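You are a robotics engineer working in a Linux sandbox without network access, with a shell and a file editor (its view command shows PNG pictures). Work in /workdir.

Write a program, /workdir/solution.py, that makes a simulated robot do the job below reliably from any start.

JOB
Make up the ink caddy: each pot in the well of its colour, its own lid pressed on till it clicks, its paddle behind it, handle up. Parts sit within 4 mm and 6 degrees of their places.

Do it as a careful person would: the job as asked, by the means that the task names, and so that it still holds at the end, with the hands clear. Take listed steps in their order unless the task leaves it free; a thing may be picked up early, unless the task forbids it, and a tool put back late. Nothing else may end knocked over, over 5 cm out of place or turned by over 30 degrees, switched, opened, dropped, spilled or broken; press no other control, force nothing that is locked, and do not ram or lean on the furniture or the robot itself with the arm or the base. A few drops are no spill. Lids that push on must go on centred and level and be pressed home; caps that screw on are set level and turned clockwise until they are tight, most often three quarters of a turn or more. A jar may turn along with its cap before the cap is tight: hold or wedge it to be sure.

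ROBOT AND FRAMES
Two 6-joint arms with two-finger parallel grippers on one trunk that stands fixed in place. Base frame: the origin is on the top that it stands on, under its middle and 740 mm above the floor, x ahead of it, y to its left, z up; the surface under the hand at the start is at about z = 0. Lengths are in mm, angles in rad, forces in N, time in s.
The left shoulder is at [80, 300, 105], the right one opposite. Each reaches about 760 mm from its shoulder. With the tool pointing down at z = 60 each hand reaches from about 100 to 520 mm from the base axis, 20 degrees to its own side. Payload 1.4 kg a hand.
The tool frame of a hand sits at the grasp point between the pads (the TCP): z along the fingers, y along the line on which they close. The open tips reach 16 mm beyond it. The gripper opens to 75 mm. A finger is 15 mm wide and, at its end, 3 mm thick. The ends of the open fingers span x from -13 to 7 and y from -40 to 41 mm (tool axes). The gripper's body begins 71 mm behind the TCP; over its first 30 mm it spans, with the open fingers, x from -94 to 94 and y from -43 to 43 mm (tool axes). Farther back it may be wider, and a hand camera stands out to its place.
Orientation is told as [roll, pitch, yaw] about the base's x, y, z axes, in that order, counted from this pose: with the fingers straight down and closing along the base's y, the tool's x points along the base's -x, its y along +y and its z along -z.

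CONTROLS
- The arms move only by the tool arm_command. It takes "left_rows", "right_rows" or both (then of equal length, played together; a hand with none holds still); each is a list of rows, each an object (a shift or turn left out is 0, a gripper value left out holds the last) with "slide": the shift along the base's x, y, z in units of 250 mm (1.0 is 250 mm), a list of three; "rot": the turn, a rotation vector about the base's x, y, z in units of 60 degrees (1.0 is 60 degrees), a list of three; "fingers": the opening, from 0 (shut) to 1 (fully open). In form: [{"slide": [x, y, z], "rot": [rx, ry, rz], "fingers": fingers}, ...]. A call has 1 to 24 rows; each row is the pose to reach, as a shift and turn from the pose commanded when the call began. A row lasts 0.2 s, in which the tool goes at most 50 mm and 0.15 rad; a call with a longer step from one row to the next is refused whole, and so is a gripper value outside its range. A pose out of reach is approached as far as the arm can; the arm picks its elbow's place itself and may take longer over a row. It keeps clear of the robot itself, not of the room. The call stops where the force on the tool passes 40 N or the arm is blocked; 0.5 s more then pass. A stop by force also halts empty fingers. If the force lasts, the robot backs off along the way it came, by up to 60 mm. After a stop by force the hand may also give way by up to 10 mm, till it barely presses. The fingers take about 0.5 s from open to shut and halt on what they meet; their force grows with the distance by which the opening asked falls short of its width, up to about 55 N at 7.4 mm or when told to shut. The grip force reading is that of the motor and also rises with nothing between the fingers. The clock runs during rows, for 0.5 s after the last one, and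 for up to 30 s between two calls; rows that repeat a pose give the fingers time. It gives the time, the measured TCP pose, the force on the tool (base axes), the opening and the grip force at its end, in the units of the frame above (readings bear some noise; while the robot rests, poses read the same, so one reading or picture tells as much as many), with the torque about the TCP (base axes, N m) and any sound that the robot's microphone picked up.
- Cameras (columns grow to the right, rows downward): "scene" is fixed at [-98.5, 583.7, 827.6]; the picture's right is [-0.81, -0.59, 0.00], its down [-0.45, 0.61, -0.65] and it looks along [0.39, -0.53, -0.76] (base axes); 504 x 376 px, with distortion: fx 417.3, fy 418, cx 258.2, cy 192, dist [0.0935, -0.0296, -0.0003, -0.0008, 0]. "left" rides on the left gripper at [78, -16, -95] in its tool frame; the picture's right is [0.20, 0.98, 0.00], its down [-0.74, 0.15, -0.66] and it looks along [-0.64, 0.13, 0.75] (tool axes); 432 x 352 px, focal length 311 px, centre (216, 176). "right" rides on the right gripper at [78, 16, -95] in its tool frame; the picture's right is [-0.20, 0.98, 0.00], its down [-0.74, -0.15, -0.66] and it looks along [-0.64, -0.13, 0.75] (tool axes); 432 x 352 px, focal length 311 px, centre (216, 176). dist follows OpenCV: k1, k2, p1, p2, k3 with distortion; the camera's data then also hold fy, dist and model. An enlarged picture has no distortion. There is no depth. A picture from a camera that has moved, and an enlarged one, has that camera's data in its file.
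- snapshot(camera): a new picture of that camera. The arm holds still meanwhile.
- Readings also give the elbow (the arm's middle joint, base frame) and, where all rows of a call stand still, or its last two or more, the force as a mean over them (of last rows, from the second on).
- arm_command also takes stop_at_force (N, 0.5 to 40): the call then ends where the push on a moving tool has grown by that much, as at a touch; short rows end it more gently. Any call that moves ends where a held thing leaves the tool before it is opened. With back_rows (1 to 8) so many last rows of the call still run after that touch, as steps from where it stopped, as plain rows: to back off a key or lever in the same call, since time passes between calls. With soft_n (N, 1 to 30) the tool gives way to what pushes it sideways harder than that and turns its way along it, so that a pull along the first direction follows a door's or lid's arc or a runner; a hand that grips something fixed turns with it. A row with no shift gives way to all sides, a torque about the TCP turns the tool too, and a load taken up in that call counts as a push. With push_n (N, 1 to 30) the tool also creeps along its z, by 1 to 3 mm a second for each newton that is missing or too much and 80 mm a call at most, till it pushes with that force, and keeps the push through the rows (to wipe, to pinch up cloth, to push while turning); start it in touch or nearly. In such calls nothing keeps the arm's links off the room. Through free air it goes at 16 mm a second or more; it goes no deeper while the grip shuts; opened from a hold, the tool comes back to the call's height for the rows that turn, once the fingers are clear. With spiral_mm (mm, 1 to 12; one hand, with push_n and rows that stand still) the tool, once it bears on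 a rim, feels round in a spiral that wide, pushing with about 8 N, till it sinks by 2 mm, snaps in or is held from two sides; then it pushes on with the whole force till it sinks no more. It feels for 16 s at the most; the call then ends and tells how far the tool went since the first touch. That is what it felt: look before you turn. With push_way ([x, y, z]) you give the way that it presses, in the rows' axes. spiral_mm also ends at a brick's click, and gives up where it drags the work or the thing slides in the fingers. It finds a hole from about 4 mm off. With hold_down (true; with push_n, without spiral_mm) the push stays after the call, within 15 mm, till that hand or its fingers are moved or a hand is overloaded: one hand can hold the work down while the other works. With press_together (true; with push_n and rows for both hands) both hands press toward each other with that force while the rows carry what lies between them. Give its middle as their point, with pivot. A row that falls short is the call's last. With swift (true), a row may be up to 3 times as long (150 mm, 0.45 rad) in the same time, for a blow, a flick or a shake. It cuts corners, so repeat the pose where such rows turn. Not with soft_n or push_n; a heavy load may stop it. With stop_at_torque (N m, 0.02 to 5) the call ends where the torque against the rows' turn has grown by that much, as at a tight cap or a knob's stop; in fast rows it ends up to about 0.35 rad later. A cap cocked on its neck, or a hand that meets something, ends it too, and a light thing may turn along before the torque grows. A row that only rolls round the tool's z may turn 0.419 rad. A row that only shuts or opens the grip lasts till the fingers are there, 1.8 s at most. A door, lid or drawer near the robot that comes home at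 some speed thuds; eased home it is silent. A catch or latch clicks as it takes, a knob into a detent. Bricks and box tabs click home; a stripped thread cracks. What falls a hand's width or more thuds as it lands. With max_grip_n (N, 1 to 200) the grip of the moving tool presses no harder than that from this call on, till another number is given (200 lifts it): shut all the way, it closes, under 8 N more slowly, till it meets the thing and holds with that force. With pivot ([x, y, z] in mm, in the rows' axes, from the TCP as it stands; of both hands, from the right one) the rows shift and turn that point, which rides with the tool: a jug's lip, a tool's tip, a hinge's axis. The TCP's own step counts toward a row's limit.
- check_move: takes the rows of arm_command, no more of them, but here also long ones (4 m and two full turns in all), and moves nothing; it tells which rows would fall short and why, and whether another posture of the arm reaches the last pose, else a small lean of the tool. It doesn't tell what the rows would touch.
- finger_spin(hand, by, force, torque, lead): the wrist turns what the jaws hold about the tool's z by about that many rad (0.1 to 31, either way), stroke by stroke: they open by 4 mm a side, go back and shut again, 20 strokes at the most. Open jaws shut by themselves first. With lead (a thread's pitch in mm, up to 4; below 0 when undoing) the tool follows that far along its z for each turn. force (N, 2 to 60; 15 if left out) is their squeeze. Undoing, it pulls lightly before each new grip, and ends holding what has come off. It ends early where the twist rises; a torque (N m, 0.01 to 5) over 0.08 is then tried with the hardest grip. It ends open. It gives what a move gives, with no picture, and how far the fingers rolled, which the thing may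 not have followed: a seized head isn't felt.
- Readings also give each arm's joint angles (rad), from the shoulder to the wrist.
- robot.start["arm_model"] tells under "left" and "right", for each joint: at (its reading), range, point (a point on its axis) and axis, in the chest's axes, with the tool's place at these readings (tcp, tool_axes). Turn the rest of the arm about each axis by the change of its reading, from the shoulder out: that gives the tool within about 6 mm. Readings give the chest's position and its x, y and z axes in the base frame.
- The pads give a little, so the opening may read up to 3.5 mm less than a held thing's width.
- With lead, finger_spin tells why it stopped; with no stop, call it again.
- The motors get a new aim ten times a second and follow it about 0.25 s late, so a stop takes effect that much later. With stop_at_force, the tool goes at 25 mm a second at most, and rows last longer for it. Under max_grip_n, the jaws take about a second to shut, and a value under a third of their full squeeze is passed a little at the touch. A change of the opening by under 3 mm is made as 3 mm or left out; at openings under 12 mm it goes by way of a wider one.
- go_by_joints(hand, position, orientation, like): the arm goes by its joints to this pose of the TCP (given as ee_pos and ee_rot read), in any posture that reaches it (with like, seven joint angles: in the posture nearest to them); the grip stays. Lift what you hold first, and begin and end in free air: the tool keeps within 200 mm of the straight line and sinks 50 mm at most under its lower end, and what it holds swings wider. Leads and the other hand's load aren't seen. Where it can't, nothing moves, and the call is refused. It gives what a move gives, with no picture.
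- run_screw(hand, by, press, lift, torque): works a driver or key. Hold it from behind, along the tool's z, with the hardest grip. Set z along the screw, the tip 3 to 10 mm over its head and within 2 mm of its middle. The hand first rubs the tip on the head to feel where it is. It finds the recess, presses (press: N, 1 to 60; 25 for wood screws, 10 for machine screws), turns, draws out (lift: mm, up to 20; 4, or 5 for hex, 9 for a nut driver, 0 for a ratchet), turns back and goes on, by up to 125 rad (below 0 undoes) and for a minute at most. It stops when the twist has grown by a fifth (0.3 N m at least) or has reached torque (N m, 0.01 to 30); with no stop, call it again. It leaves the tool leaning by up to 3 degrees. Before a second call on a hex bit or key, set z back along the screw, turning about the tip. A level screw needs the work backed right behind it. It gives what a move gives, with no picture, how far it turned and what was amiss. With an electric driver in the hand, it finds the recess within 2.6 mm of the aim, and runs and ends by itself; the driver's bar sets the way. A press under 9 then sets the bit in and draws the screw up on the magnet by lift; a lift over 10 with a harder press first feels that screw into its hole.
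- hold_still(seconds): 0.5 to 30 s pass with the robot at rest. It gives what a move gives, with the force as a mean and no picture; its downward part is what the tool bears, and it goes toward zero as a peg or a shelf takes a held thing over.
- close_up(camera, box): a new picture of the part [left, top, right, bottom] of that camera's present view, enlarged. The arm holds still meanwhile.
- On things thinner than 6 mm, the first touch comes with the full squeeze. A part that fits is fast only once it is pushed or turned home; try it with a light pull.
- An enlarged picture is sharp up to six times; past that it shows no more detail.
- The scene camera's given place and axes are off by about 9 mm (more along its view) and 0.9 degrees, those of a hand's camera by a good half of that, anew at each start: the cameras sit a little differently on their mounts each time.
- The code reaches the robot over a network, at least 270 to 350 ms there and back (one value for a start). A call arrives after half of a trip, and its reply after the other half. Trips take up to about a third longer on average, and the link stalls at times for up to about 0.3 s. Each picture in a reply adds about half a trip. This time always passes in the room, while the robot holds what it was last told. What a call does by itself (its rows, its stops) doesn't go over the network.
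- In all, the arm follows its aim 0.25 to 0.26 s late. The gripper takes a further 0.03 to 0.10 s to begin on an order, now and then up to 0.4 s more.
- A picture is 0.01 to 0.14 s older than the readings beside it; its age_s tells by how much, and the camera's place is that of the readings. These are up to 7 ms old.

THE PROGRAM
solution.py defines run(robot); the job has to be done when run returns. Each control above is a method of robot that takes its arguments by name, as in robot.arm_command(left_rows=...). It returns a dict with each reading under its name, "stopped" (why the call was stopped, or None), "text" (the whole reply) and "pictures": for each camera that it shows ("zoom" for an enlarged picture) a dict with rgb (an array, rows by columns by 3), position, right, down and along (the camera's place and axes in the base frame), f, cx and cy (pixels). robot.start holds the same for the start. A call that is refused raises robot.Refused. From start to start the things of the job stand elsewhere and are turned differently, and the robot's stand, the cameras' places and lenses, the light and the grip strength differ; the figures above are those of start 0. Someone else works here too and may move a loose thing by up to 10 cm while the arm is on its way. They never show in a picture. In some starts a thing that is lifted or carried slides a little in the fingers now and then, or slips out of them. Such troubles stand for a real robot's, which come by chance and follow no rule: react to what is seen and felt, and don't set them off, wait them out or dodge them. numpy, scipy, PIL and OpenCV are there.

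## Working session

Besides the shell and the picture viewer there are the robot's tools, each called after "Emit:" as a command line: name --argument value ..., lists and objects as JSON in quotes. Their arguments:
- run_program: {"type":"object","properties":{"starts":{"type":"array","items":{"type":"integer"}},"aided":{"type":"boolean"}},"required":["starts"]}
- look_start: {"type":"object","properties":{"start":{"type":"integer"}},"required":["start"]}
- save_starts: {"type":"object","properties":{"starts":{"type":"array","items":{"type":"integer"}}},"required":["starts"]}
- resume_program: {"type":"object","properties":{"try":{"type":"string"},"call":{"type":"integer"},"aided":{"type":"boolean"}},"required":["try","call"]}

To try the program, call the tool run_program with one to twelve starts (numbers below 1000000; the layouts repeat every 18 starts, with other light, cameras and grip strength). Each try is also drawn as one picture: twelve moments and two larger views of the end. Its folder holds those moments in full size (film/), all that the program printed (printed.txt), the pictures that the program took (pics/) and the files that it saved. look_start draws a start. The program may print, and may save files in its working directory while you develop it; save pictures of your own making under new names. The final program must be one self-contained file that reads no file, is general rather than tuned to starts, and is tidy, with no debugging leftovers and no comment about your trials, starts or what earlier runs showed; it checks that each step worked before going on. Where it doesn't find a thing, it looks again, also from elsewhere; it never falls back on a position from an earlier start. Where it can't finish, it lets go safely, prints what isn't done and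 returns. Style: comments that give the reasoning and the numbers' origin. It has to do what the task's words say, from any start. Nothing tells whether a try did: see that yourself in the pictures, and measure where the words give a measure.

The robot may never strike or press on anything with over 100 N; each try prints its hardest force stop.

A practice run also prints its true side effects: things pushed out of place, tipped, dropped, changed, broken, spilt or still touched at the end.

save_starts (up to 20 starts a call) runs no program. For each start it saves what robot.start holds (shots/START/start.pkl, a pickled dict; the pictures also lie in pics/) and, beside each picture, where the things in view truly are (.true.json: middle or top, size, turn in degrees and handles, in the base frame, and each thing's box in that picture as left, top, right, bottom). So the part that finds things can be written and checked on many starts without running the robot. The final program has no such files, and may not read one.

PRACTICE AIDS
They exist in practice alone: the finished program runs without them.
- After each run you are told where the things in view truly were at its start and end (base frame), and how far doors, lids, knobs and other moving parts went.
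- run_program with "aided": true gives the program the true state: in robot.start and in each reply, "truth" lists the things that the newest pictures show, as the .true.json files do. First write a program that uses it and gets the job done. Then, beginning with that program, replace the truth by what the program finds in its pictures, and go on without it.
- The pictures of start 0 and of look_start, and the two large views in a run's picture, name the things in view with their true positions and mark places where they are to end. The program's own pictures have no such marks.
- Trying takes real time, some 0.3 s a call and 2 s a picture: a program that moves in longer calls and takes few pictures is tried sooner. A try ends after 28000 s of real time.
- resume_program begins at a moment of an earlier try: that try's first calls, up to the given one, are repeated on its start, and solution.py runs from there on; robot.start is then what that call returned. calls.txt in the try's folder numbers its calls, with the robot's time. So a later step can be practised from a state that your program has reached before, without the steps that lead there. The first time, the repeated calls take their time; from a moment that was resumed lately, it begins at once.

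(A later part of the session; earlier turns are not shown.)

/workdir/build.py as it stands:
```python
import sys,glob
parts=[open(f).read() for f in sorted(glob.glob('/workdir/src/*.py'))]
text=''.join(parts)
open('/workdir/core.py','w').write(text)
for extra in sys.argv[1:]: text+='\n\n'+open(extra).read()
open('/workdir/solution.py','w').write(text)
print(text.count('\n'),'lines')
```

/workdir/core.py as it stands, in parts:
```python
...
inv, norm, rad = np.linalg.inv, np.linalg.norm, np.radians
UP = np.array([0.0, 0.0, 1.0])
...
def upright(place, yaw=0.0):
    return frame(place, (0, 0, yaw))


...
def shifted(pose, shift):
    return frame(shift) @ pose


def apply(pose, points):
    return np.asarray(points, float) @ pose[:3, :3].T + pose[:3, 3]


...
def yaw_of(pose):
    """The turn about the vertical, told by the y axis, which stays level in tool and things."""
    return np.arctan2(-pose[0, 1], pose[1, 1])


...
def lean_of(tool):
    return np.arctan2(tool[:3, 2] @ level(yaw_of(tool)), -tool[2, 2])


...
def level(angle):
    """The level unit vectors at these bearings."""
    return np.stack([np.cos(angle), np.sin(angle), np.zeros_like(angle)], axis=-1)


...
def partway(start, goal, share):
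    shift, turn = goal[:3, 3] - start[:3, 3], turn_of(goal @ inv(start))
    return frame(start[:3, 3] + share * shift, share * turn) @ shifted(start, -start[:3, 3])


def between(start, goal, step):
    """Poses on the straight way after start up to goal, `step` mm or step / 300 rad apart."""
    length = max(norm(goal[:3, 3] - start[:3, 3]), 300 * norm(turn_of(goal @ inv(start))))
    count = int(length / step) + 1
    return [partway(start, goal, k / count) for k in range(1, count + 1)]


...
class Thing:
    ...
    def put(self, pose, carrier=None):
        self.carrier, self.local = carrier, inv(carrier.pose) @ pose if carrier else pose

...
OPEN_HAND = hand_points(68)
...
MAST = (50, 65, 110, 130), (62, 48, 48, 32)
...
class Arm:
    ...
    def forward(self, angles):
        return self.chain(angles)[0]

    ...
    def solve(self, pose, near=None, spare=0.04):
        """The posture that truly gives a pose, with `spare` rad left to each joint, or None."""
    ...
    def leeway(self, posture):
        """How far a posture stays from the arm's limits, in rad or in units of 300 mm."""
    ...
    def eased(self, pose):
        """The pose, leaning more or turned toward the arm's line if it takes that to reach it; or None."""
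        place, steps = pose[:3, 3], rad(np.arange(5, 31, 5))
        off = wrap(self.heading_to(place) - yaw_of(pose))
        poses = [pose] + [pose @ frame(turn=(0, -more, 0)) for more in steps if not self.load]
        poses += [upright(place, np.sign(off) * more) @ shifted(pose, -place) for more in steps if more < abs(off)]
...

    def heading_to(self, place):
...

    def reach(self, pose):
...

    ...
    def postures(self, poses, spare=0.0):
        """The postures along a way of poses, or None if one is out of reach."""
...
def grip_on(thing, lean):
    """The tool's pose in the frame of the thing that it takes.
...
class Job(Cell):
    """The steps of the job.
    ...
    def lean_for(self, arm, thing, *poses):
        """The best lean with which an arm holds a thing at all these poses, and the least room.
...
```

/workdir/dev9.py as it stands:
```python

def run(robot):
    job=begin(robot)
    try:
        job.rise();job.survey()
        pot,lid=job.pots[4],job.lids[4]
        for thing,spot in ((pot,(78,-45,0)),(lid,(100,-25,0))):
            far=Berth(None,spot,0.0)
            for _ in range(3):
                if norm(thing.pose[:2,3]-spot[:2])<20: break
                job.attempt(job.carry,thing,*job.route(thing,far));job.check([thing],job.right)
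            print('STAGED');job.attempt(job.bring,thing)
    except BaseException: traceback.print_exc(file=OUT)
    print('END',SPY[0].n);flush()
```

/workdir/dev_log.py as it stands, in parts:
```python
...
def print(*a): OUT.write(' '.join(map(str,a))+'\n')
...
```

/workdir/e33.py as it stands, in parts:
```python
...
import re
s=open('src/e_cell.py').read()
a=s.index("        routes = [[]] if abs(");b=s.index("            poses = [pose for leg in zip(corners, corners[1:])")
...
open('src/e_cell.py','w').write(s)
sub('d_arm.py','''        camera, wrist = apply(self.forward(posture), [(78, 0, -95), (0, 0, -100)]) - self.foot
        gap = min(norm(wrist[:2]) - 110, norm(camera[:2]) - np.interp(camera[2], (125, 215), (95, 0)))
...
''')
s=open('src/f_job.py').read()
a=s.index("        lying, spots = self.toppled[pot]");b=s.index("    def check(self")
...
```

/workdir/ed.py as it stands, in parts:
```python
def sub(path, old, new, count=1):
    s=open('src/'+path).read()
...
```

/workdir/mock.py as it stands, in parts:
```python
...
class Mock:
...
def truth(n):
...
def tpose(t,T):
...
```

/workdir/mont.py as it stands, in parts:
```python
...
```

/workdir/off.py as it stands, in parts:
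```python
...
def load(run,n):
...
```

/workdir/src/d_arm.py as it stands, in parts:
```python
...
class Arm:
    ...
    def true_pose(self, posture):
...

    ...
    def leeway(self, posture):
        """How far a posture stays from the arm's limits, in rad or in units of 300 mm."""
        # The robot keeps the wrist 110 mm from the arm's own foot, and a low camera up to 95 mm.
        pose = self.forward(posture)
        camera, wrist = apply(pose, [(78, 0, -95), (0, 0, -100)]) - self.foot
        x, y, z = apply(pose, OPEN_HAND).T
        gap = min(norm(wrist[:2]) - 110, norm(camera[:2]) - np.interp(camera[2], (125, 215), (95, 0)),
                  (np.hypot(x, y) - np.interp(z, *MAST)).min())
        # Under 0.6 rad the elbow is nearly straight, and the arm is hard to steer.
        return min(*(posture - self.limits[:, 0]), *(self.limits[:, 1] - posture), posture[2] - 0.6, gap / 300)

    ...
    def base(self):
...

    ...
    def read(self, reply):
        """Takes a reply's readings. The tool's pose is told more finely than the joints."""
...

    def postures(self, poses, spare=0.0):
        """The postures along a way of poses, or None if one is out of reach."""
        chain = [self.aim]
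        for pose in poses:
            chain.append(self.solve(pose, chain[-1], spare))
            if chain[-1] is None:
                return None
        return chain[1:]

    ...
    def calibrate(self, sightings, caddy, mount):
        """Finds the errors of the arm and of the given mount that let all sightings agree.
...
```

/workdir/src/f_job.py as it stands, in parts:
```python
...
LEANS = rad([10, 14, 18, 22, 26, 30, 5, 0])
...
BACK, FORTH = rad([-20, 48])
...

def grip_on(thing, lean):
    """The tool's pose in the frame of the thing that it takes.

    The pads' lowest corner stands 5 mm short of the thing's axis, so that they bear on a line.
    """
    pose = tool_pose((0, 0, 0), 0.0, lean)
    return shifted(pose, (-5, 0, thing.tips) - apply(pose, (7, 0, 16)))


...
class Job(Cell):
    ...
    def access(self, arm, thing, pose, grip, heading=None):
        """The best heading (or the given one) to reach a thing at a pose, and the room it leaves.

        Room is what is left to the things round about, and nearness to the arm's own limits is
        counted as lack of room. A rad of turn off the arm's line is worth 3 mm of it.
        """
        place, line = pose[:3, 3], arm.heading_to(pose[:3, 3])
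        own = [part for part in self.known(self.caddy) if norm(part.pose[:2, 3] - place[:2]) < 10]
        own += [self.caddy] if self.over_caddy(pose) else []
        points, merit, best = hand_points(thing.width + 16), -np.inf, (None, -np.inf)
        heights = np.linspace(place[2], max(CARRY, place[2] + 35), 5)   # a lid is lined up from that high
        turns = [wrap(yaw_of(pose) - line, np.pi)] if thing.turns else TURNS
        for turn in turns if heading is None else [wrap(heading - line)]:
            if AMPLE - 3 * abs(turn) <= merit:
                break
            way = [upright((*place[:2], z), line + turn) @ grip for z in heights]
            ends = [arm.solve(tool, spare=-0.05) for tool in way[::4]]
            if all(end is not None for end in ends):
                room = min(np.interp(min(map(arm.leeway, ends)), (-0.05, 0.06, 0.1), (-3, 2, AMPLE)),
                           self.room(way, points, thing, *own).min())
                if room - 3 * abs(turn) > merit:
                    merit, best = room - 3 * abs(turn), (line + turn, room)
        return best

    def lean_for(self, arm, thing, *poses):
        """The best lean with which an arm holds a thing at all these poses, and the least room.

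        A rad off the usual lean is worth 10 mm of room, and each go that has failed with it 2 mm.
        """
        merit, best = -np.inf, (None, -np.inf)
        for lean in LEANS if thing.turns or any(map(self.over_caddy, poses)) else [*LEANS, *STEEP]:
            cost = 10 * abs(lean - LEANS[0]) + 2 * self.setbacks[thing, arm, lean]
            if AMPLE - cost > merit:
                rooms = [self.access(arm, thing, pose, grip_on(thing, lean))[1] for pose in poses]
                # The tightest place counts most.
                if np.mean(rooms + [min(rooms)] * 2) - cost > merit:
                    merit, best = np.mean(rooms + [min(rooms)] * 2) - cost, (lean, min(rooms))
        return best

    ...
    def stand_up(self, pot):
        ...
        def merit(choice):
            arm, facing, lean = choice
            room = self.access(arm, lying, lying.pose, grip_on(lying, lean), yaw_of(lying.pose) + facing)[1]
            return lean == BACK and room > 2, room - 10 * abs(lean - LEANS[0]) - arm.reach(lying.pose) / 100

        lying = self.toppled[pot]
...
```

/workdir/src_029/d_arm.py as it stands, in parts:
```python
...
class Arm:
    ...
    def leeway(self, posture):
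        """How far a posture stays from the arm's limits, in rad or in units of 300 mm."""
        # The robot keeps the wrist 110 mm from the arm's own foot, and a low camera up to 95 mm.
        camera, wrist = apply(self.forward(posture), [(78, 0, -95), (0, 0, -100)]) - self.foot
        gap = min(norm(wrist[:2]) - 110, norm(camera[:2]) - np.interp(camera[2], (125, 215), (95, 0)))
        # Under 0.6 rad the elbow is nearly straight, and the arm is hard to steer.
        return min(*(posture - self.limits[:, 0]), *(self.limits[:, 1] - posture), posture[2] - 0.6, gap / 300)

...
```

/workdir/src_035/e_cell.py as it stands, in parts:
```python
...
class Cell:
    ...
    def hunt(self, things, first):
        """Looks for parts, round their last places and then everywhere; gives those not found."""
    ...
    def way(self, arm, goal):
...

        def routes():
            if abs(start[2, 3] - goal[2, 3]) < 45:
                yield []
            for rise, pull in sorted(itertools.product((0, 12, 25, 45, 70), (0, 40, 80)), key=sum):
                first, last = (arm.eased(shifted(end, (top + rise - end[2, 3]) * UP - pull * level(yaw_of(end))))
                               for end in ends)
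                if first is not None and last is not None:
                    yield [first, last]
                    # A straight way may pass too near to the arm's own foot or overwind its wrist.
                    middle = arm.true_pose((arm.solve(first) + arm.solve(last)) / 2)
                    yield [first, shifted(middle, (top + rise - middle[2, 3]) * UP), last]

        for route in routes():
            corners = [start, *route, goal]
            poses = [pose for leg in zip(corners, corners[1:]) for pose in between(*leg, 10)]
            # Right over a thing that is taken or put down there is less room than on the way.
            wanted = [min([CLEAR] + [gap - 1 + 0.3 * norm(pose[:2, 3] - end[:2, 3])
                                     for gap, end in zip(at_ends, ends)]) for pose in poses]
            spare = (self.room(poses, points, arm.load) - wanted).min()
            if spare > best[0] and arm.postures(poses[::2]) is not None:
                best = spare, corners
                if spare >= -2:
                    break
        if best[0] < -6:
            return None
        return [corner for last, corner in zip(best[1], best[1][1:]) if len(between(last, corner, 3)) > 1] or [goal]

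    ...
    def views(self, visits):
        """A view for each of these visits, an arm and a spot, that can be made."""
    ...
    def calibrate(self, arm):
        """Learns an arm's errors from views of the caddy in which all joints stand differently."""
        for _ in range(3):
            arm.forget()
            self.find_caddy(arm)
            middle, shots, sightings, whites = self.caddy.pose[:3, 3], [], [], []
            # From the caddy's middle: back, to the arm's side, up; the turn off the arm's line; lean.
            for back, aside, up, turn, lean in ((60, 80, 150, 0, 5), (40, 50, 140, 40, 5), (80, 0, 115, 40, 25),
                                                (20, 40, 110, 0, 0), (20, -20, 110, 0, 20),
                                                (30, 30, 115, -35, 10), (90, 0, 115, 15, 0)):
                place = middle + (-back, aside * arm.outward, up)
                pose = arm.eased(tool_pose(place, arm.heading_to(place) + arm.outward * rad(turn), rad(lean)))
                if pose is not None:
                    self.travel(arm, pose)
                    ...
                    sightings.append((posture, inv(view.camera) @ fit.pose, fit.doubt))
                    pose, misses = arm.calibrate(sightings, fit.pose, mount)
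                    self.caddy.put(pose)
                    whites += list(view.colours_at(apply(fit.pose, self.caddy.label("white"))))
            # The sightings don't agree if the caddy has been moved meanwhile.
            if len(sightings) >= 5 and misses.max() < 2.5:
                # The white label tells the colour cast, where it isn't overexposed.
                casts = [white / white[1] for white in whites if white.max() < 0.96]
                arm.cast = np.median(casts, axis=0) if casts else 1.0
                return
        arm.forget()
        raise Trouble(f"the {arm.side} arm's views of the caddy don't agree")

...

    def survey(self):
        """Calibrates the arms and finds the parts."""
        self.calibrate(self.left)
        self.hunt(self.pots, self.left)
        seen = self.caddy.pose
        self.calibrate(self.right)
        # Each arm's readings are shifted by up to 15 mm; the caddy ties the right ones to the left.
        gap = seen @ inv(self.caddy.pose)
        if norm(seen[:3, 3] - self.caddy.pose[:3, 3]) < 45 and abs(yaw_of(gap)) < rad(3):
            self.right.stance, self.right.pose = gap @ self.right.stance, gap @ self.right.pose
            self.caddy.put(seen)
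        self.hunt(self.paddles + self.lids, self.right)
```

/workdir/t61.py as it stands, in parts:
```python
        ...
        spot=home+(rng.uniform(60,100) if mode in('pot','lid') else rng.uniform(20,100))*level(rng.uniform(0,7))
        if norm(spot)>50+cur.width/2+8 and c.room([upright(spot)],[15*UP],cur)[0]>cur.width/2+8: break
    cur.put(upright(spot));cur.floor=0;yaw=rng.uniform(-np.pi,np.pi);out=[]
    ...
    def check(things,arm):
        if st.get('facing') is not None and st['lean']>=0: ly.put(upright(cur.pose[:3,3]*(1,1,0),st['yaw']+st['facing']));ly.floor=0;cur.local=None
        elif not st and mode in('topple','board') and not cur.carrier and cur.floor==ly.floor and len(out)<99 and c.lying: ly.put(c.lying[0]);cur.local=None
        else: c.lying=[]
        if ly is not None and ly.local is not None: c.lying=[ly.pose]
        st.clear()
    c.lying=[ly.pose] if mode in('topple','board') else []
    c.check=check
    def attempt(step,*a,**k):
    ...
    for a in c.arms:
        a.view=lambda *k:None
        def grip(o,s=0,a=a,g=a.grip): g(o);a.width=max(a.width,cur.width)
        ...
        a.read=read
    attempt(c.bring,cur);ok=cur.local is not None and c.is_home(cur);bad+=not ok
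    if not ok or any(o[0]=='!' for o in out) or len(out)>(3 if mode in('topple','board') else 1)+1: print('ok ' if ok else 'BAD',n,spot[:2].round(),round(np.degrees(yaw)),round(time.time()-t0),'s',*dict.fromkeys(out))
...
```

View /workdir/pics/m.png

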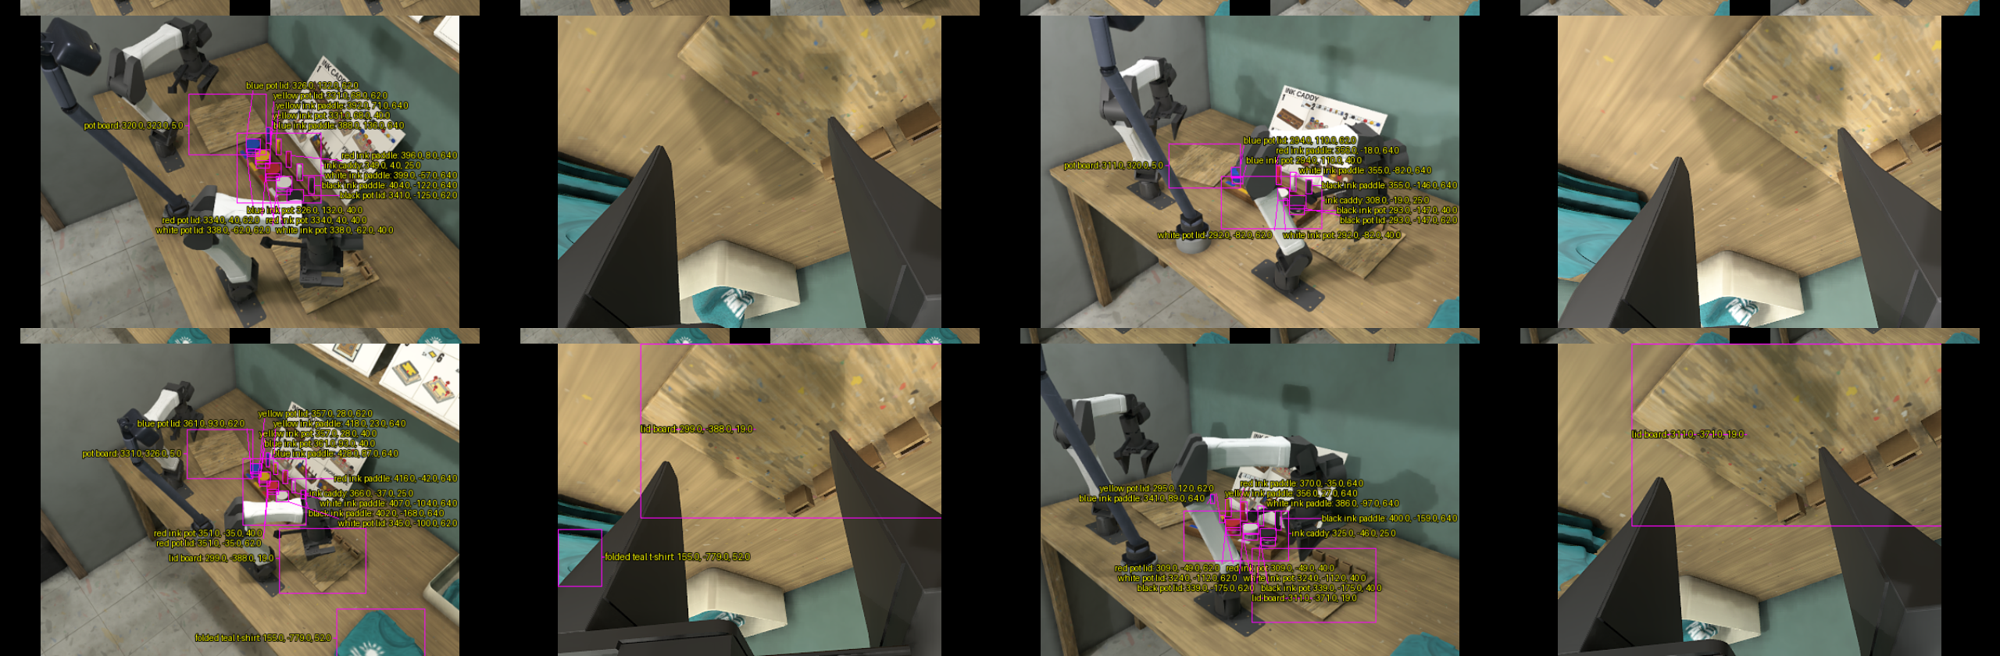

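Emit:
run_program --starts '[1,3]'

```text
start 1: the program ran to its end; ended at 101 s after 52 calls; force stops 0; side effects: none; picture: runs/037_start1/film.png
truly, at the start (base frame, mm): ink caddy middle [308.0, -19.0, 25.0], turned -90.0 degrees; blue ink pot middle [383.0, 342.0, 35.0], turned -73.0 degrees; blue ink paddle middle [412.0, -366.0, 59.0], turned -90.0 degrees; yellow ink pot middle [234.0, 358.0, 35.0], turned 33.0 degrees; yellow ink paddle middle [412.0, -228.0, 59.0], turned -90.0 degrees; red ink pot middle [336.0, 408.0, 35.0], turned -46.0 degrees; red ink paddle middle [412.0, -320.0, 59.0], turned -90.0 degrees; white ink pot middle [391.0, 266.0, 35.0], turned -73.0 degrees; white ink paddle middle [415.0, -412.0, 59.0], turned -90.0 degrees; black ink pot middle [281.0, 264.0, 35.0], turned -73.0 degrees; black ink paddle middle [412.0, -273.0, 59.0], turned -90.0 degrees; blue pot lid middle [331.0, -398.0, 16.0], turned -90.0 degrees; yellow pot lid middle [331.0, -242.0, 16.0], turned -90.0 degrees; red pot lid middle [251.0, -280.0, 16.0], turned -90.0 degrees; white pot lid middle [331.0, -320.0, 16.0], turned -90.0 degrees; black pot lid middle [242.0, -379.0, 16.0], turned -23.0 degrees
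truly, at the end (base frame, mm): ink caddy middle [308.0, -19.0, 25.0], turned -90.0 degrees; blue ink pot middle [383.0, 342.0, 35.0], turned -73.0 degrees; blue ink paddle middle [412.0, -366.0, 59.0], turned -90.0 degrees; yellow ink pot middle [234.0, 358.0, 35.0], turned 33.0 degrees; yellow ink paddle middle [412.0, -228.0, 59.0], turned -90.0 degrees; red ink pot middle [336.0, 408.0, 35.0], turned -46.0 degrees; red ink paddle middle [412.0, -320.0, 59.0], turned -90.0 degrees; white ink pot middle [391.0, 266.0, 35.0], turned -73.0 degrees; white ink paddle middle [415.0, -412.0, 59.0], turned -90.0 degrees; black ink pot middle [281.0, 264.0, 35.0], turned -73.0 degrees; black ink paddle middle [412.0, -273.0, 59.0], turned -90.0 degrees; blue pot lid middle [331.0, -398.0, 16.0], turned -90.0 degrees; yellow pot lid middle [331.0, -242.0, 16.0], turned -90.0 degrees; red pot lid middle [251.0, -280.0, 16.0], turned -90.0 degrees; white pot lid middle [331.0, -320.0, 16.0], turned -90.0 degrees; black pot lid middle [242.0, -379.0, 16.0], turned -23.0 degrees

start 3: the program ran to its end; ended at 108 s after 56 calls; force stops 0; side effects: none; picture: runs/037_start3/film.png
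truly, at the start (base frame, mm): ink caddy middle [369.0, 6.0, 25.0], turned -92.0 degrees; blue ink pot middle [405.0, 357.0, 35.0], turned -90.0 degrees; blue ink paddle middle [392.0, -366.0, 59.0], turned -95.0 degrees; yellow ink pot middle [285.0, 403.0, 35.0], turned -90.0 degrees; yellow ink paddle middle [405.0, -229.0, 59.0], turned -95.0 degrees; red ink pot middle [391.0, 432.0, 35.0], turned -90.0 degrees; red ink paddle middle [396.0, -320.0, 59.0], turned -95.0 degrees; white ink pot middle [389.0, 282.0, 35.0], turned -90.0 degrees; white ink paddle middle [391.0, -412.0, 59.0], turned -95.0 degrees; black ink pot middle [285.0, 313.0, 35.0], turned -90.0 degrees; black ink paddle middle [401.0, -274.0, 59.0], turned -95.0 degrees; blue pot lid middle [308.0, -390.0, 16.0], turned -95.0 degrees; yellow pot lid middle [323.0, -235.0, 16.0], turned -95.0 degrees; red pot lid middle [239.0, -266.0, 16.0], turned -95.0 degrees; white pot lid middle [315.0, -313.0, 16.0], turned -95.0 degrees; black pot lid middle [232.0, -345.0, 16.0], turned -95.0 degrees
truly, at the end (base frame, mm): ink caddy middle [369.0, 6.0, 25.0], turned -92.0 degrees; blue ink pot middle [405.0, 357.0, 35.0], turned -90.0 degrees; blue ink paddle middle [392.0, -366.0, 59.0], turned -95.0 degrees; yellow ink pot middle [285.0, 403.0, 35.0], turned -90.0 degrees; yellow ink paddle middle [405.0, -229.0, 59.0], turned -95.0 degrees; red ink pot middle [391.0, 432.0, 35.0], turned -90.0 degrees; red ink paddle middle [395.0, -321.0, 59.0], turned -95.0 degrees; white ink pot middle [389.0, 282.0, 35.0], turned -90.0 degrees; white ink paddle middle [391.0, -412.0, 59.0], turned -95.0 degrees; black ink pot middle [285.0, 313.0, 35.0], turned -90.0 degrees; black ink paddle middle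 [401.0, -274.0, 59.0], turned -95.0 degrees; blue pot lid middle [308.0, -390.0, 16.0], turned -95.0 degrees; yellow pot lid middle [323.0, -235.0, 16.0], turned -95.0 degrees; red pot lid middle [239.0, -266.0, 16.0], turned -95.0 degrees; white pot lid middle [315.0, -313.0, 16.0], turned -95.0 degrees; black pot lid middle [232.0, -345.0, 16.0], turned -95.0 degrees
```

```bash
cd /workdir; tail -12 runs/037_start1/log.txt | cut -c1-200
```

```text
calib right [0.6 1.  0.3 0.5 0.6 0.8 1. ] [ 0.  -0.4 -0.2  4.4  2.1 -0. ] [ 84.6  19.4 -93.6] z -1.4 cast [ 97.9 100.   92.4] [291.6 -23.8   0. ] tilt [0. 0.] yaw -90.3 # 44
hunt # 52 missing [] ['blue paddle [ 422.3 -369.5    8.3] 9', 'yellow paddle [ 422.3 -232.5    7.9] 9', 'red paddle [ 416.3 -323.5    9.4] 9', 'white paddle [ 423.2 -417.1    8.7] 9', 'black paddle [ 
Traceback (most recent call last):
  File "solution.py", line 1831, in run
    job.attempt(job.carry,thing,*job.route(thing,far));job.check([thing],job.right)
                                 ~~~~~~~~~^^^^^^^^^^^
  File "solution.py", line 1752, in new
    out=old(self,*a,**k);after(self,out,*a);return out
  File "solution.py", line 1409, in route
    raise Trouble(f"the arms can't take the {thing} to its place")
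<run_path>.Trouble: the arms can't take the black pot to its place
END 52
```

```bash
cd /workdir; python3 build.py >/dev/null; cat > t62.py <<'E'
from off import *
job,arm,v=load('037_start1',52)
for thing in (job.pots[4],job.lids[4]):
  print(thing)
  for y in (0,-25,-45,-70,-100):
    print(y,end=': ')
    for x in (40,60,80,90,100,120):
        if np.hypot(x,y)<75: print('   -    ',end=' ');continue
        lean,room=job.lean_for(job.right,thing,upright((x,y,0)))
        print(f'{room:4.0f}@{np.degrees(lean or 0):2.0f} ',end=' ')
    print()
g=upright((78,-45,0),arm.heading_to(np.array([78,-45,0]))+rad(30))@grip_on(job.pots[4],rad(42))
for z in (0,40,80):
    q=arm.solve(shifted(g,z*UP),spare=-9);P=apply(arm.forward(q),OPEN_HAND);d=np.hypot(*P.T[:2])-np.interp(P[:,2],*MAST);print(np.degrees(q),arm.leeway(q),d.min(),P[d.argmin()],np.degrees(arm.limits[4]),arm.forward(q)[:3,3],arm.stance[:3,3])
E
python3 t62.py
```

```text
black pot
0:    -        -     -inf@ 0  -inf@ 0  -inf@ 0    -3@10  
-25:    -        -     -inf@ 0  -inf@ 0  -inf@ 0    -3@10  
-45:    -     -inf@ 0  -inf@ 0  -inf@ 0  -inf@ 0    -2@10  
-70: -inf@ 0  -inf@ 0    -3@36    -3@26    -3@10    -1@10  
-100: -inf@ 0  -inf@ 0    -2@ 0     1@26     1@18     7@ 0  
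black lid
0:    -        -     -inf@ 0  -inf@ 0  -inf@ 0    -3@10  
-25:    -        -     -inf@ 0  -inf@ 0  -inf@ 0    -3@ 5  
-45:    -     -inf@ 0  -inf@ 0  -inf@ 0  -inf@ 0    -3@10  
-70: -inf@ 0  -inf@ 0  -inf@ 0  -inf@ 0    -3@ 5    -1@10  
-100: -inf@ 0  -inf@ 0    -3@ 5    -2@10    -1@10     4@ 0  Traceback (most recent call last):
  File "/workdir/t62.py", line 14, in <module>
    q=arm.solve(shifted(g,z*UP),spare=-9);P=apply(arm.forward(q),OPEN_HAND);d=np.hypot(*P.T[:2])-np.interp(P[:,2],*MAST);print(np.degrees(q),arm.leeway(q),d.min(),P[d.argmin()],np.degrees(arm.limits[4]),arm.forward(q)[:3,3],arm.stance[:3,3])
                                                  ~~~~~~~~~~~^^^
  File "<string>", line 691, in forward
  File "<string>", line 680, in chain
TypeError: unsupported operand type(s) for -: 'NoneType' and 'float'
```

```bash
cd /workdir; cat > e1.py <<'E'
from ed import sub
s=open('src/e_cell.py').read()
a=s.index('    def survey(self):')
s=s[:a]+'''    def survey(self):
        """Calibrates the arms and finds the parts."""
        one, other = seen = [self.calibrate(arm) for arm in self.arms]
        # Each arm's readings are shifted by up to 20 mm, and the truth is taken to lie midway. A
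        # larger gap means that the caddy has been moved in between.
        if norm((one - other)[:3, 3]) < 45 and abs(yaw_of(one @ inv(other))) < rad(3):
            self.caddy.put(partway(one, other, 0.5))
            for arm, pose in zip(self.arms, seen):
                arm.stance = self.caddy.pose @ inv(pose) @ arm.stance
                arm.pose = arm.true_pose(arm.posture)
        self.hunt(self.pots, self.left)
        self.hunt(self.paddles + self.lids, self.right)
'''
open('src/e_cell.py','w').write(s)
sub('e_cell.py','''        """Learns an arm's errors from views of the caddy in which all joints stand differently."""
''','''        """Learns an arm's errors from views of the caddy in which all joints stand differently.

        Gives the caddy's pose as this arm sees it.
        """
''')
sub('e_cell.py','''if casts else 1.0
                return
''','''if casts else 1.0
                return self.caddy.pose
''')
sub('d_arm.py','''        pose = self.forward(posture)
        camera, wrist = apply(pose, [(78, 0, -95), (0, 0, -100)]) - self.foot
        x, y, z = apply(pose, OPEN_HAND).T
''','''        camera, wrist = apply(self.forward(posture), [(78, 0, -95), (0, 0, -100)]) - self.foot
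        x, y, z = apply(self.true_pose(posture), OPEN_HAND).T
''')
E
python3 e1.py; python3 build.py; cat > t62.py <<'E'
from mock import *
r=Mock(1);job=Job(r);T=truth(1);job.caddy.put(tpose(job.caddy,T))
for thing in (job.pots[4],job.lids[4]):
  print(thing)
  for y in (0,-25,-45,-70,-100):
    print(f'{y:5d}',end=': ')
    for x in (40,60,80,90,100,110,120,140):
        if np.hypot(x,y)<75: print('   -    ',end=' ');continue
        lean,room=max((job.lean_for(a,thing,upright((x,y,0))) for a in job.arms),key=lambda x:x[1])
        print(f'{room:4.0f}@{np.degrees(lean or 0):2.0f} ',end=' ')
    print()
arm=job.right
for turn in (20,30,40,50,60):
 for lean in (20,30,36,42):
  g=upright((78,-45,0),arm.heading_to(np.array([78,-45,0]))+rad(turn))@grip_on(job.pots[4],rad(lean));print(turn,lean,end=' ')
  for z in (0,80):
    q=arm.solve(shifted(g,z*UP),spare=-9)
    if q is None: print('None',end=' ');continue
    P=apply(arm.true_pose(q),OPEN_HAND);d=np.hypot(*P.T[:2])-np.interp(P[:,2],*MAST);print(round(arm.leeway(q),2),d.min().round(),P[d.argmin()].round(),end=' ')
  print()
E
python3 t62.py; for r in runs/035_*; do grep -h calib $r/log.txt | sed 's/.*cast \[[^]]*\] //; s/ tilt.*yaw//; s/ #.*//' | tr '\n' ' '; echo; done
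```

```text
1722 lines
black pot
    0:    -        -        1@36    -3@10     7@42     7@36    10@30    10@10  
  -25:    -        -       -1@36    -2@10    -1@10     1@10     7@30    10@10  
  -45:    -     -inf@ 0    -3@10    -1@10    -0@10     1@10     6@10    10@10  
  -70: -inf@ 0    -2@22    -0@ 5     0@10     9@42     8@10    10@10    10@10  
 -100:   -0@10     1@10     6@10    10@14    10@10    10@10    10@10    10@10  
black lid
    0:    -        -       -0@36     3@42     4@42    -1@10     1@10    10@10  
  -25:    -        -       -0@42    -3@10     4@42     0@10     1@10    10@10  
  -45:    -       -3@42    -3@ 0    -2@10    -1@10     1@10     3@14    10@10  
  -70: -inf@ 0    -3@ 0    -1@10    -0@10     1@10     5@10    10@10    10@10  
 -100:   -1@10     0@ 5     3@ 0     7@10    10@10    10@10    10@10    10@10  
20 20 -0.12 -35.0 [ 13.   0. 110.] -0.07 -21.0 [ 11.   1. 222.] 
20 30 -0.06 -19.0 [ 21. -20. 106.] -0.05 -15.0 [ 14.  -9. 214.] 
20 36 None None 
20 42 0.0 0.0 [ 39. -49.  44.] None 
30 20 -0.12 -35.0 [  6. -12. 110.] -0.09 -27.0 [  1.  -5. 203.] 
30 30 None -0.03 -9.0 [  8. -21. 214.] 
30 36 None None 
30 42 None None 
40 20 -0.09 -27.0 [ 14. -15. 110.] -0.07 -20.0 [  9.  -8. 203.] 
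40 30 None None 
40 36 None None 
40 42 None None 
50 20 None None 
50 30 None None 
50 36 None None 
50 42 None None 
60 20 None None 
60 30 None None 
60 36 None None 
60 42 None None 
[349.  12.   0.] -86.1 [336.2  -0.5   0. ] -86.9 
[357.3 -38.5   0. ] -97.6 [348.4 -42.2   0. ] -97.4 
[285.5  66.    0. ] -101.1 [281.5  58.6   0. ] -101.2 
[318.4 -19.8   0. ] -90.0 [291.3 -23.9   0. ] -90.2 
[300.8 -46.9   0. ] -99.5 [316.7 -48.6   0. ] -98.8 
[369.9  12.4   0. ] -92.6 [366.8  -0.    0. ] -92.2 
[383.   -0.1   0. ] 84.4 [366.7 -10.    0. ] 84.0 
[319.2 -39.8   0. ] -76.4 [307.1 -43.3   0. ] -76.8 
[381.6 -29.1   0. ] -94.6 [357.7 -33.5   0. ] -94.0 
[343.9   6.3   0. ] -85.0 [332.8  -2.9   0. ] -84.9 
```

```bash
cd /workdir; cat > e1.py <<'E'
from ed import sub
sub('f_job.py','''def grip_on(thing, lean):''','''def comfort(room):
    """What room round the hand is worth: under 2 mm, each mm less counts fourfold."""
    return room + 3 * min(0, room - 2)


def grip_on(thing, lean):''')
sub('f_job.py','''                if room - 3 * abs(turn) > merit:
                    merit, best = room - 3 * abs(turn), (line + turn, room)''','''                if comfort(room) - 3 * abs(turn) > merit:
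                    merit, best = comfort(room) - 3 * abs(turn), (line + turn, room)''')
sub('f_job.py','''                if np.mean(rooms + [min(rooms)] * 2) - cost > merit:
                    merit, best = np.mean(rooms + [min(rooms)] * 2) - cost, (lean, min(rooms))''','''                worth = np.mean([comfort(room) for room in rooms + [min(rooms)] * 2]) - cost
                if worth > merit:
                    merit, best = worth, (lean, min(rooms))''')
sub('f_job.py','''            return lean == BACK and room > 2, room - 10 * abs(lean - LEANS[0]) - arm.reach(lying.pose) / 100
''','''            cost = 10 * abs(lean - LEANS[0]) + arm.reach(lying.pose) / 100
            return lean == BACK and room > 2, comfort(room) - cost
''')
E
python3 e1.py; python3 build.py; python3 t62.py | head -12; sed -i 's/(78,-45,0)/(85,-5,0)/; s/(100,-25,0)/(98,-15,0)/' dev9.py;  python3 build.py dev_log.py dev9.py
```

```text
1729 lines
black pot
    0:    -        -        1@36     2@36     7@42     7@36    10@30    10@10  
  -25:    -        -       -0@42     1@42     3@42     2@30     7@30    10@10  
  -45:    -     -inf@ 0    -0@42     1@42     4@42     2@10     6@10    10@10  
  -70: -inf@ 0    -2@ 0    -0@10     1@10     9@42     8@10    10@10    10@10  
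 -100:    0@ 5     1@ 0     6@10    10@14    10@10    10@10    10@10    10@10  
black lid
    0:    -        -        1@42     3@42     4@42     3@36     1@10    10@10  
  -25:    -        -       -0@42     1@42     4@42     3@36     1@10    10@10  
  -45:    -       -3@42    -0@42     1@42     4@42     3@36     3@10    10@10  
  -70: -inf@ 0    -3@ 0     1@42     1@42     6@42     5@10    10@10    10@10  
 -100:   -1@14     1@10     3@10     7@10    10@10    10@10    10@10    10@10  
1843 lines
```

Emit:
run_program --starts '[1,3]'

```text
start 1: the program ran to its end; ended at 186 s after 79 calls; force stops 0; side effects: none; picture: runs/038_start1/film.png
truly, at the start (base frame, mm): ink caddy middle [308.0, -19.0, 25.0], turned -90.0 degrees; blue ink pot middle [383.0, 342.0, 35.0], turned -73.0 degrees; blue ink paddle middle [412.0, -366.0, 59.0], turned -90.0 degrees; yellow ink pot middle [234.0, 358.0, 35.0], turned 33.0 degrees; yellow ink paddle middle [412.0, -228.0, 59.0], turned -90.0 degrees; red ink pot middle [336.0, 408.0, 35.0], turned -46.0 degrees; red ink paddle middle [412.0, -320.0, 59.0], turned -90.0 degrees; white ink pot middle [391.0, 266.0, 35.0], turned -73.0 degrees; white ink paddle middle [415.0, -412.0, 59.0], turned -90.0 degrees; black ink pot middle [281.0, 264.0, 35.0], turned -73.0 degrees; black ink paddle middle [412.0, -273.0, 59.0], turned -90.0 degrees; blue pot lid middle [331.0, -398.0, 16.0], turned -90.0 degrees; yellow pot lid middle [331.0, -242.0, 16.0], turned -90.0 degrees; red pot lid middle [251.0, -280.0, 16.0], turned -90.0 degrees; white pot lid middle [331.0, -320.0, 16.0], turned -90.0 degrees; black pot lid middle [242.0, -379.0, 16.0], turned -23.0 degrees
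truly, at the end (base frame, mm): ink caddy middle [308.0, -19.0, 25.0], turned -90.0 degrees; blue ink pot middle [383.0, 342.0, 35.0], turned -73.0 degrees; blue ink paddle middle [412.0, -366.0, 59.0], turned -90.0 degrees; yellow ink pot middle [234.0, 358.0, 35.0], turned 33.0 degrees; yellow ink paddle middle [412.0, -228.0, 59.0], turned -90.0 degrees; red ink pot middle [336.0, 408.0, 35.0], turned -46.0 degrees; red ink paddle middle [412.0, -320.0, 59.0], turned -90.0 degrees; white ink pot middle [391.0, 266.0, 35.0], turned -73.0 degrees; white ink paddle middle [415.0, -412.0, 59.0], turned -90.0 degrees; black ink pot middle [87.0, -4.0, 26.0], turned 94.0 degrees; black ink paddle middle [412.0, -273.0, 59.0], turned -90.0 degrees; blue pot lid middle [331.0, -398.0, 16.0], turned -90.0 degrees; yellow pot lid middle [331.0, -242.0, 16.0], turned -90.0 degrees; red pot lid middle [251.0, -280.0, 16.0], turned -90.0 degrees; white pot lid middle [331.0, -320.0, 16.0], turned -90.0 degrees; black pot lid middle [242.0, -379.0, 16.0], turned -23.0 degrees

start 3: the program ran to its end; ended at 251 s after 94 calls; force stops 0; side effects: none; picture: runs/038_start3/film.png
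truly, at the start (base frame, mm): ink caddy middle [369.0, 6.0, 25.0], turned -92.0 degrees; blue ink pot middle [405.0, 357.0, 35.0], turned -90.0 degrees; blue ink paddle middle [392.0, -366.0, 59.0], turned -95.0 degrees; yellow ink pot middle [285.0, 403.0, 35.0], turned -90.0 degrees; yellow ink paddle middle [405.0, -229.0, 59.0], turned -95.0 degrees; red ink pot middle [391.0, 432.0, 35.0], turned -90.0 degrees; red ink paddle middle [396.0, -320.0, 59.0], turned -95.0 degrees; white ink pot middle [389.0, 282.0, 35.0], turned -90.0 degrees; white ink paddle middle [391.0, -412.0, 59.0], turned -95.0 degrees; black ink pot middle [285.0, 313.0, 35.0], turned -90.0 degrees; black ink paddle middle [401.0, -274.0, 59.0], turned -95.0 degrees; blue pot lid middle [308.0, -390.0, 16.0], turned -95.0 degrees; yellow pot lid middle [323.0, -235.0, 16.0], turned -95.0 degrees; red pot lid middle [239.0, -266.0, 16.0], turned -95.0 degrees; white pot lid middle [315.0, -313.0, 16.0], turned -95.0 degrees; black pot lid middle [232.0, -345.0, 16.0], turned -95.0 degrees
truly, at the end (base frame, mm): ink caddy middle [369.0, 6.0, 25.0], turned -92.0 degrees; blue ink pot middle [405.0, 357.0, 35.0], turned -90.0 degrees; blue ink paddle middle [392.0, -366.0, 59.0], turned -95.0 degrees; red ink pot middle [391.0, 432.0, 35.0], turned -90.0 degrees; red ink paddle middle [395.0, -321.0, 59.0], turned -95.0 degrees; white ink pot middle [389.0, 282.0, 35.0], turned -90.0 degrees; white ink paddle middle [391.0, -412.0, 59.0], turned -95.0 degrees; black ink pot middle [84.0, -2.0, 26.0], turned 120.0 degrees; blue pot lid middle [308.0, -390.0, 16.0], turned -95.0 degrees; yellow pot lid middle [323.0, -235.0, 16.0], turned -95.0 degrees; red pot lid middle [239.0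, -266.0, 16.0], turned -95.0 degrees; white pot lid middle [315.0, -313.0, 16.0], turned -95.0 degrees; black pot lid middle [232.0, -345.0, 16.0], turned -95.0 degrees; lid board middle [310.0, -312.0, 19.0], turned -95.0 degrees; folded teal t-shirt middle [155.0, -729.0, 52.0], turned -90.0 degrees; folded teal t-shirt middle [162.0, -723.0, 31.0], turned -89.0 degrees
```

```bash
cd /workdir; for s in 1 3; do tail -n +5 runs/038_start$s/log.txt | grep -v "settle\|  miss\|  load" | cut -c1-150 | tail -22; done; python3 mont.py pics/m.png 3 0.6 $(ls runs/038_start1/ov/*.jpg | tail -3) $(ls runs/038_start3/ov/*.jpg | tail -3)
```

```text
Traceback (most recent call last):
  File "solution.py", line 1840, in run
    job.attempt(job.carry,thing,*job.route(thing,far));job.check([thing],job.right)
                                                       ~~~~~~~~~^^^^^^^^^^^^^^^^^^^
  File "solution.py", line 1677, in check
    for thing in self.hunt(things, arm):
                 ~~~~~~~~~^^^^^^^^^^^^^
  File "solution.py", line 1761, in new
    out=old(self,*a,**k);after(self,out,*a);return out
  File "solution.py", line 1098, in hunt
    for view in self.views(visits()):
                ~~~~~~~~~~^^^^^^^^^^
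  File "solution.py", line 1187, in views
    self.park(self.other(arm))
    ~~~~~~~~~^^^^^^^^^^^^^^^^^
  File "solution.py", line 1168, in park
    self.travel(arm, tool_pose(place, arm.heading_to(place), rad(10)))
    ~~~~~~~~~~~^^^^^^^^^^^^^^^^^^^^^^^^^^^^^^^^^^^^^^^^^^^^^^^^^^^^^^^
  File "solution.py", line 1155, in travel
    raise Trouble(f"the {arm.side} hand has no clear way to {goals[-1][:3, 3].round()}")
<run_path>.Trouble: the left hand has no clear way to [210. 380. 150.]
END 79
Traceback (most recent call last):
  File "solution.py", line 1840, in run
    job.attempt(job.carry,thing,*job.route(thing,far));job.check([thing],job.right)
                                                       ~~~~~~~~~^^^^^^^^^^^^^^^^^^^
  File "solution.py", line 1677, in check
    for thing in self.hunt(things, arm):
                 ~~~~~~~~~^^^^^^^^^^^^^
  File "solution.py", line 1761, in new
    out=old(self,*a,**k);after(self,out,*a);return out
  File "solution.py", line 1098, in hunt
    for view in self.views(visits()):
                ~~~~~~~~~~^^^^^^^^^^
  File "solution.py", line 1187, in views
    self.park(self.other(arm))
    ~~~~~~~~~^^^^^^^^^^^^^^^^^
  File "solution.py", line 1168, in park
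    self.travel(arm, tool_pose(place, arm.heading_to(place), rad(10)))
    ~~~~~~~~~~~^^^^^^^^^^^^^^^^^^^^^^^^^^^^^^^^^^^^^^^^^^^^^^^^^^^^^^^
  File "solution.py", line 1155, in travel
    raise Trouble(f"the {arm.side} hand has no clear way to {goals[-1][:3, 3].round()}")
<run_path>.Trouble: the left hand has no clear way to [210. 380. 150.]
END 94
```

View /workdir/pics/m.png

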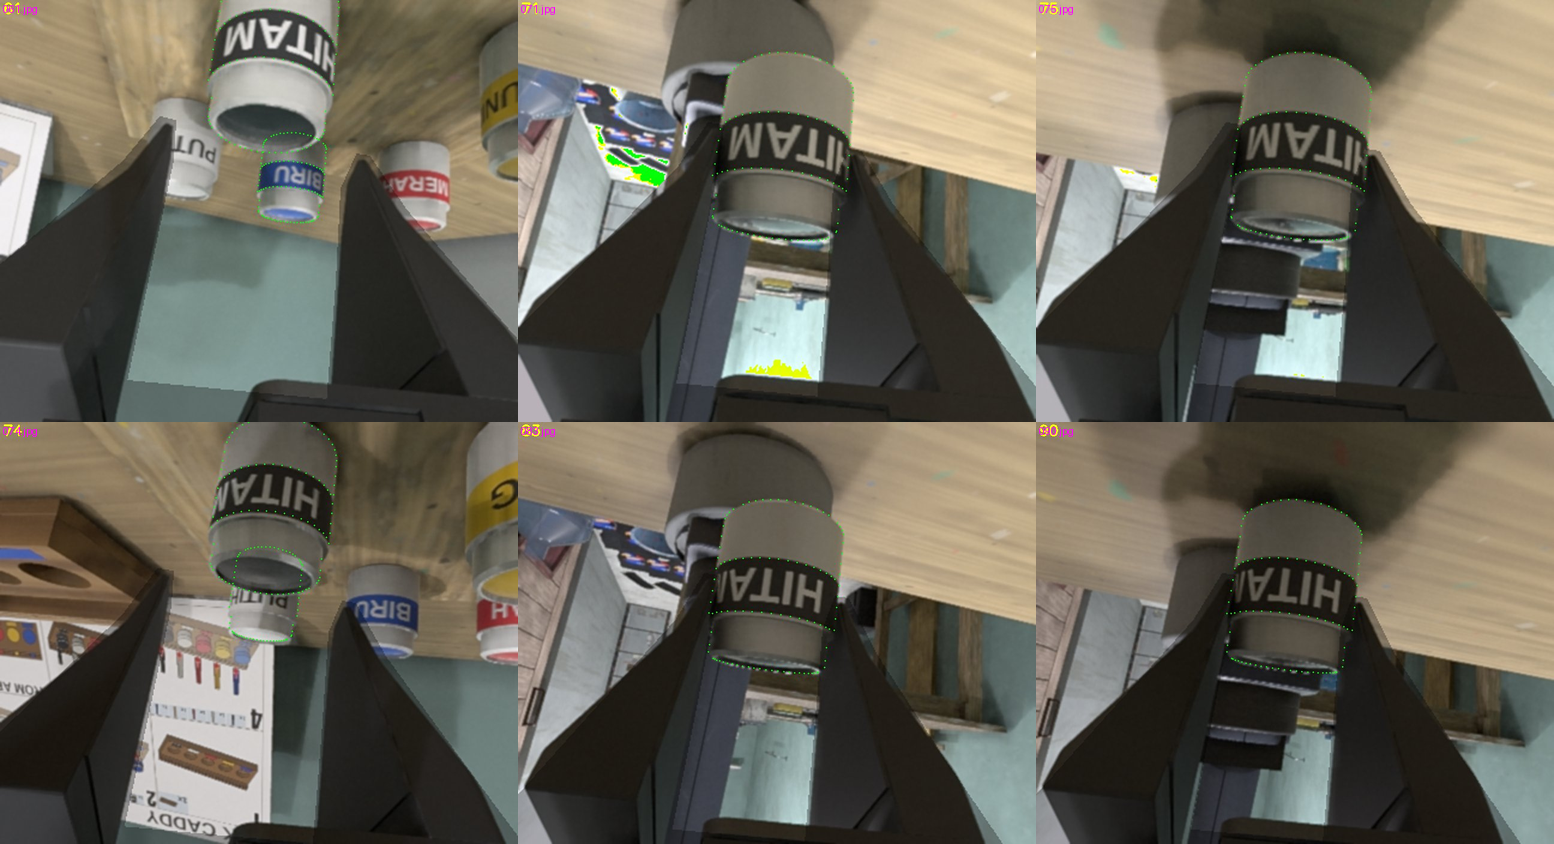

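```bash
cd /workdir; python3 build.py >/dev/null; grep "==" runs/038_start*/log.txt | cut -c1-100; cat > t63.py <<'E'
from off import *
job,arm,v=load('038_start1',75)
pot=arm.load;pot.put(shifted(pot.pose,-10*UP));arm.load=None
arm.aim=arm.solve(shifted(arm.aimed_pose,29*UP),arm.aim,-1);arm.width=arm.opening=55
print(np.degrees(arm.aim),np.degrees(arm.limits.T),arm.leeway(arm.aim))
start=arm.aimed_pose;print(start[:3,3],np.degrees([yaw_of(start),lean_of(start),arm.heading_to(start[:3,3])]))
for rise in (0,25,70):
  for pull in (0,40,80):
    p=shifted(start,(150+rise-start[2,3])*UP-pull*level(yaw_of(start)));e=arm.eased(p);q=arm.solve(p,arm.aim,-9)
    print(rise,pull,e is not None and np.degrees([yaw_of(e),lean_of(e)]),q is not None and (np.degrees(q),round(arm.leeway(q),2)))
    if e is not None:
        Q=arm.postures(between(start,e,20),-9);print('   ',Q and [round(arm.leeway(q),2) for q in Q])
E
python3 t63.py
```

```text
runs/038_start1/log.txt:== black pot #56 left 36 direct [85. -5.  0.]
runs/038_start3/log.txt:== black pot #60 left 36 direct [85. -5.  0.]
runs/038_start3/log.txt:== black pot #70 left 36 direct [85. -5.  0.]
[  69.9   12.5  103.3   75.4   55.6 -108.3] [[-148.  -88.    2.  -88.    2. -118.]
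 [ 173.  118.  175.   88.  178.  118.]] 0.05112916744245685
[93.7 -3.4 79.2] [-173.1   35.6  -81.4]
0 0 False False
0 40 [-153.1   35.6] False
    [np.float64(0.06), np.float64(0.07), np.float64(0.09), np.float64(0.1), np.float64(0.12), np.float64(0.11)]
0 80 [-148.1   35.6] False
    [np.float64(0.08), np.float64(0.1), np.float64(0.13), np.float64(0.14), np.float64(0.12), np.float64(0.1), np.float64(0.08)]
25 0 False False
25 40 [-148.1   35.6] False
    [np.float64(0.06), np.float64(0.07), np.float64(0.08), np.float64(0.09), np.float64(0.1), np.float64(0.09), np.float64(0.07)]
25 80 [-143.1   35.6] False
    [np.float64(0.07), np.float64(0.09), np.float64(0.12), np.float64(0.13), np.float64(0.11), np.float64(0.09), np.float64(0.06), np.float64(0.04)]
70 0 False False
70 40 False False
70 80 False False
```

```bash
cd /workdir; cat > e1.py <<'E'
from ed import sub
sub('e_cell.py','''        def routes():
            if abs''','''        def above(end, height, pull):
            poses = (arm.eased(shifted(end, (height - end[2, 3]) * UP - back * level(yaw_of(end))))
                     for back in (pull, 0, 40, 80))
            return next((pose for pose in poses if pose is not None), None)

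        def routes():
            if abs''')
sub('e_cell.py','''                first, last = (arm.eased(shifted(end, (top + rise - end[2, 3]) * UP - pull * level(yaw_of(end))))
                               for end in ends)
''','''                first, last = (above(end, top + rise, pull) for end in ends)
''')
sub('e_cell.py','''            if spare > best[0] and arm.postures(poses[::2]) is not None:''','''            if spare > best[0] and arm.postures(poses[::2], min(0, arm.leeway(arm.aim) - 0.02)) is not None:''')
sub('d_arm.py','def postures(self, poses, spare=0.0):','def postures(self, poses, spare):')
sub('../t61.py','''        st.clear()
''','''        st.clear();t=cur if cur.local is not None else ly;spot=t.pose[:2,3]
        if not list(c.views([(min(c.arms,key=lambda a:norm(spot-a.base[:2])-200*(a is arm)),spot)])): out.append('!noview')
''')
sub('../t61.py','''        if norm(spot)>50''','''        if len(sys.argv)>4: spot=np.array([rng.uniform(60,140),rng.uniform(-110,110),0])
        if norm(spot)>50''')
sub('../t61.py','''attempt(c.bring,cur);''','''attempt(c.bring,cur);[attempt(c.park,a) for a in c.arms];''')
sub('../t61.py','''a.view=lambda *k:None''','''a.view=lambda *k:1''')
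E
python3 e1.py; python3 build.py; export OMP_NUM_THREADS=1; ( (timeout 280 python3 t61.py lid 0 30 m; timeout 280 python3 t61.py topple 0 30 m) > /tmp/a.txt 2>&1 &  timeout 550 python3 t61.py pot 0 60 m > /tmp/b.txt 2>&1; wait); cut -c1-200 /tmp/a.txt /tmp/b.txt | tail -50
```

```text
1733 lines
lid 0 of 30
BAD 15 [61. 69.] 149 6 s l5f0 !left hand can't get at the toppled b
BAD 12 [86. 21.] -58 5 s l-20f0 !left hand can't get at the toppled b
BAD 7 [93. 52.] 76 4 s !e is no room to set the black pot up
BAD 15 [137. -77.] 170 39 s l14f0 !left hand has no clear way to [139. 
BAD 0 [ 98. -59.] 109 11 s l-20f0 !left hand can't get at the toppled b
BAD 11 [75. 84.] 112 5 s !e is no room to set the black pot up
topple 6 of 30
pot 0 of 60
```

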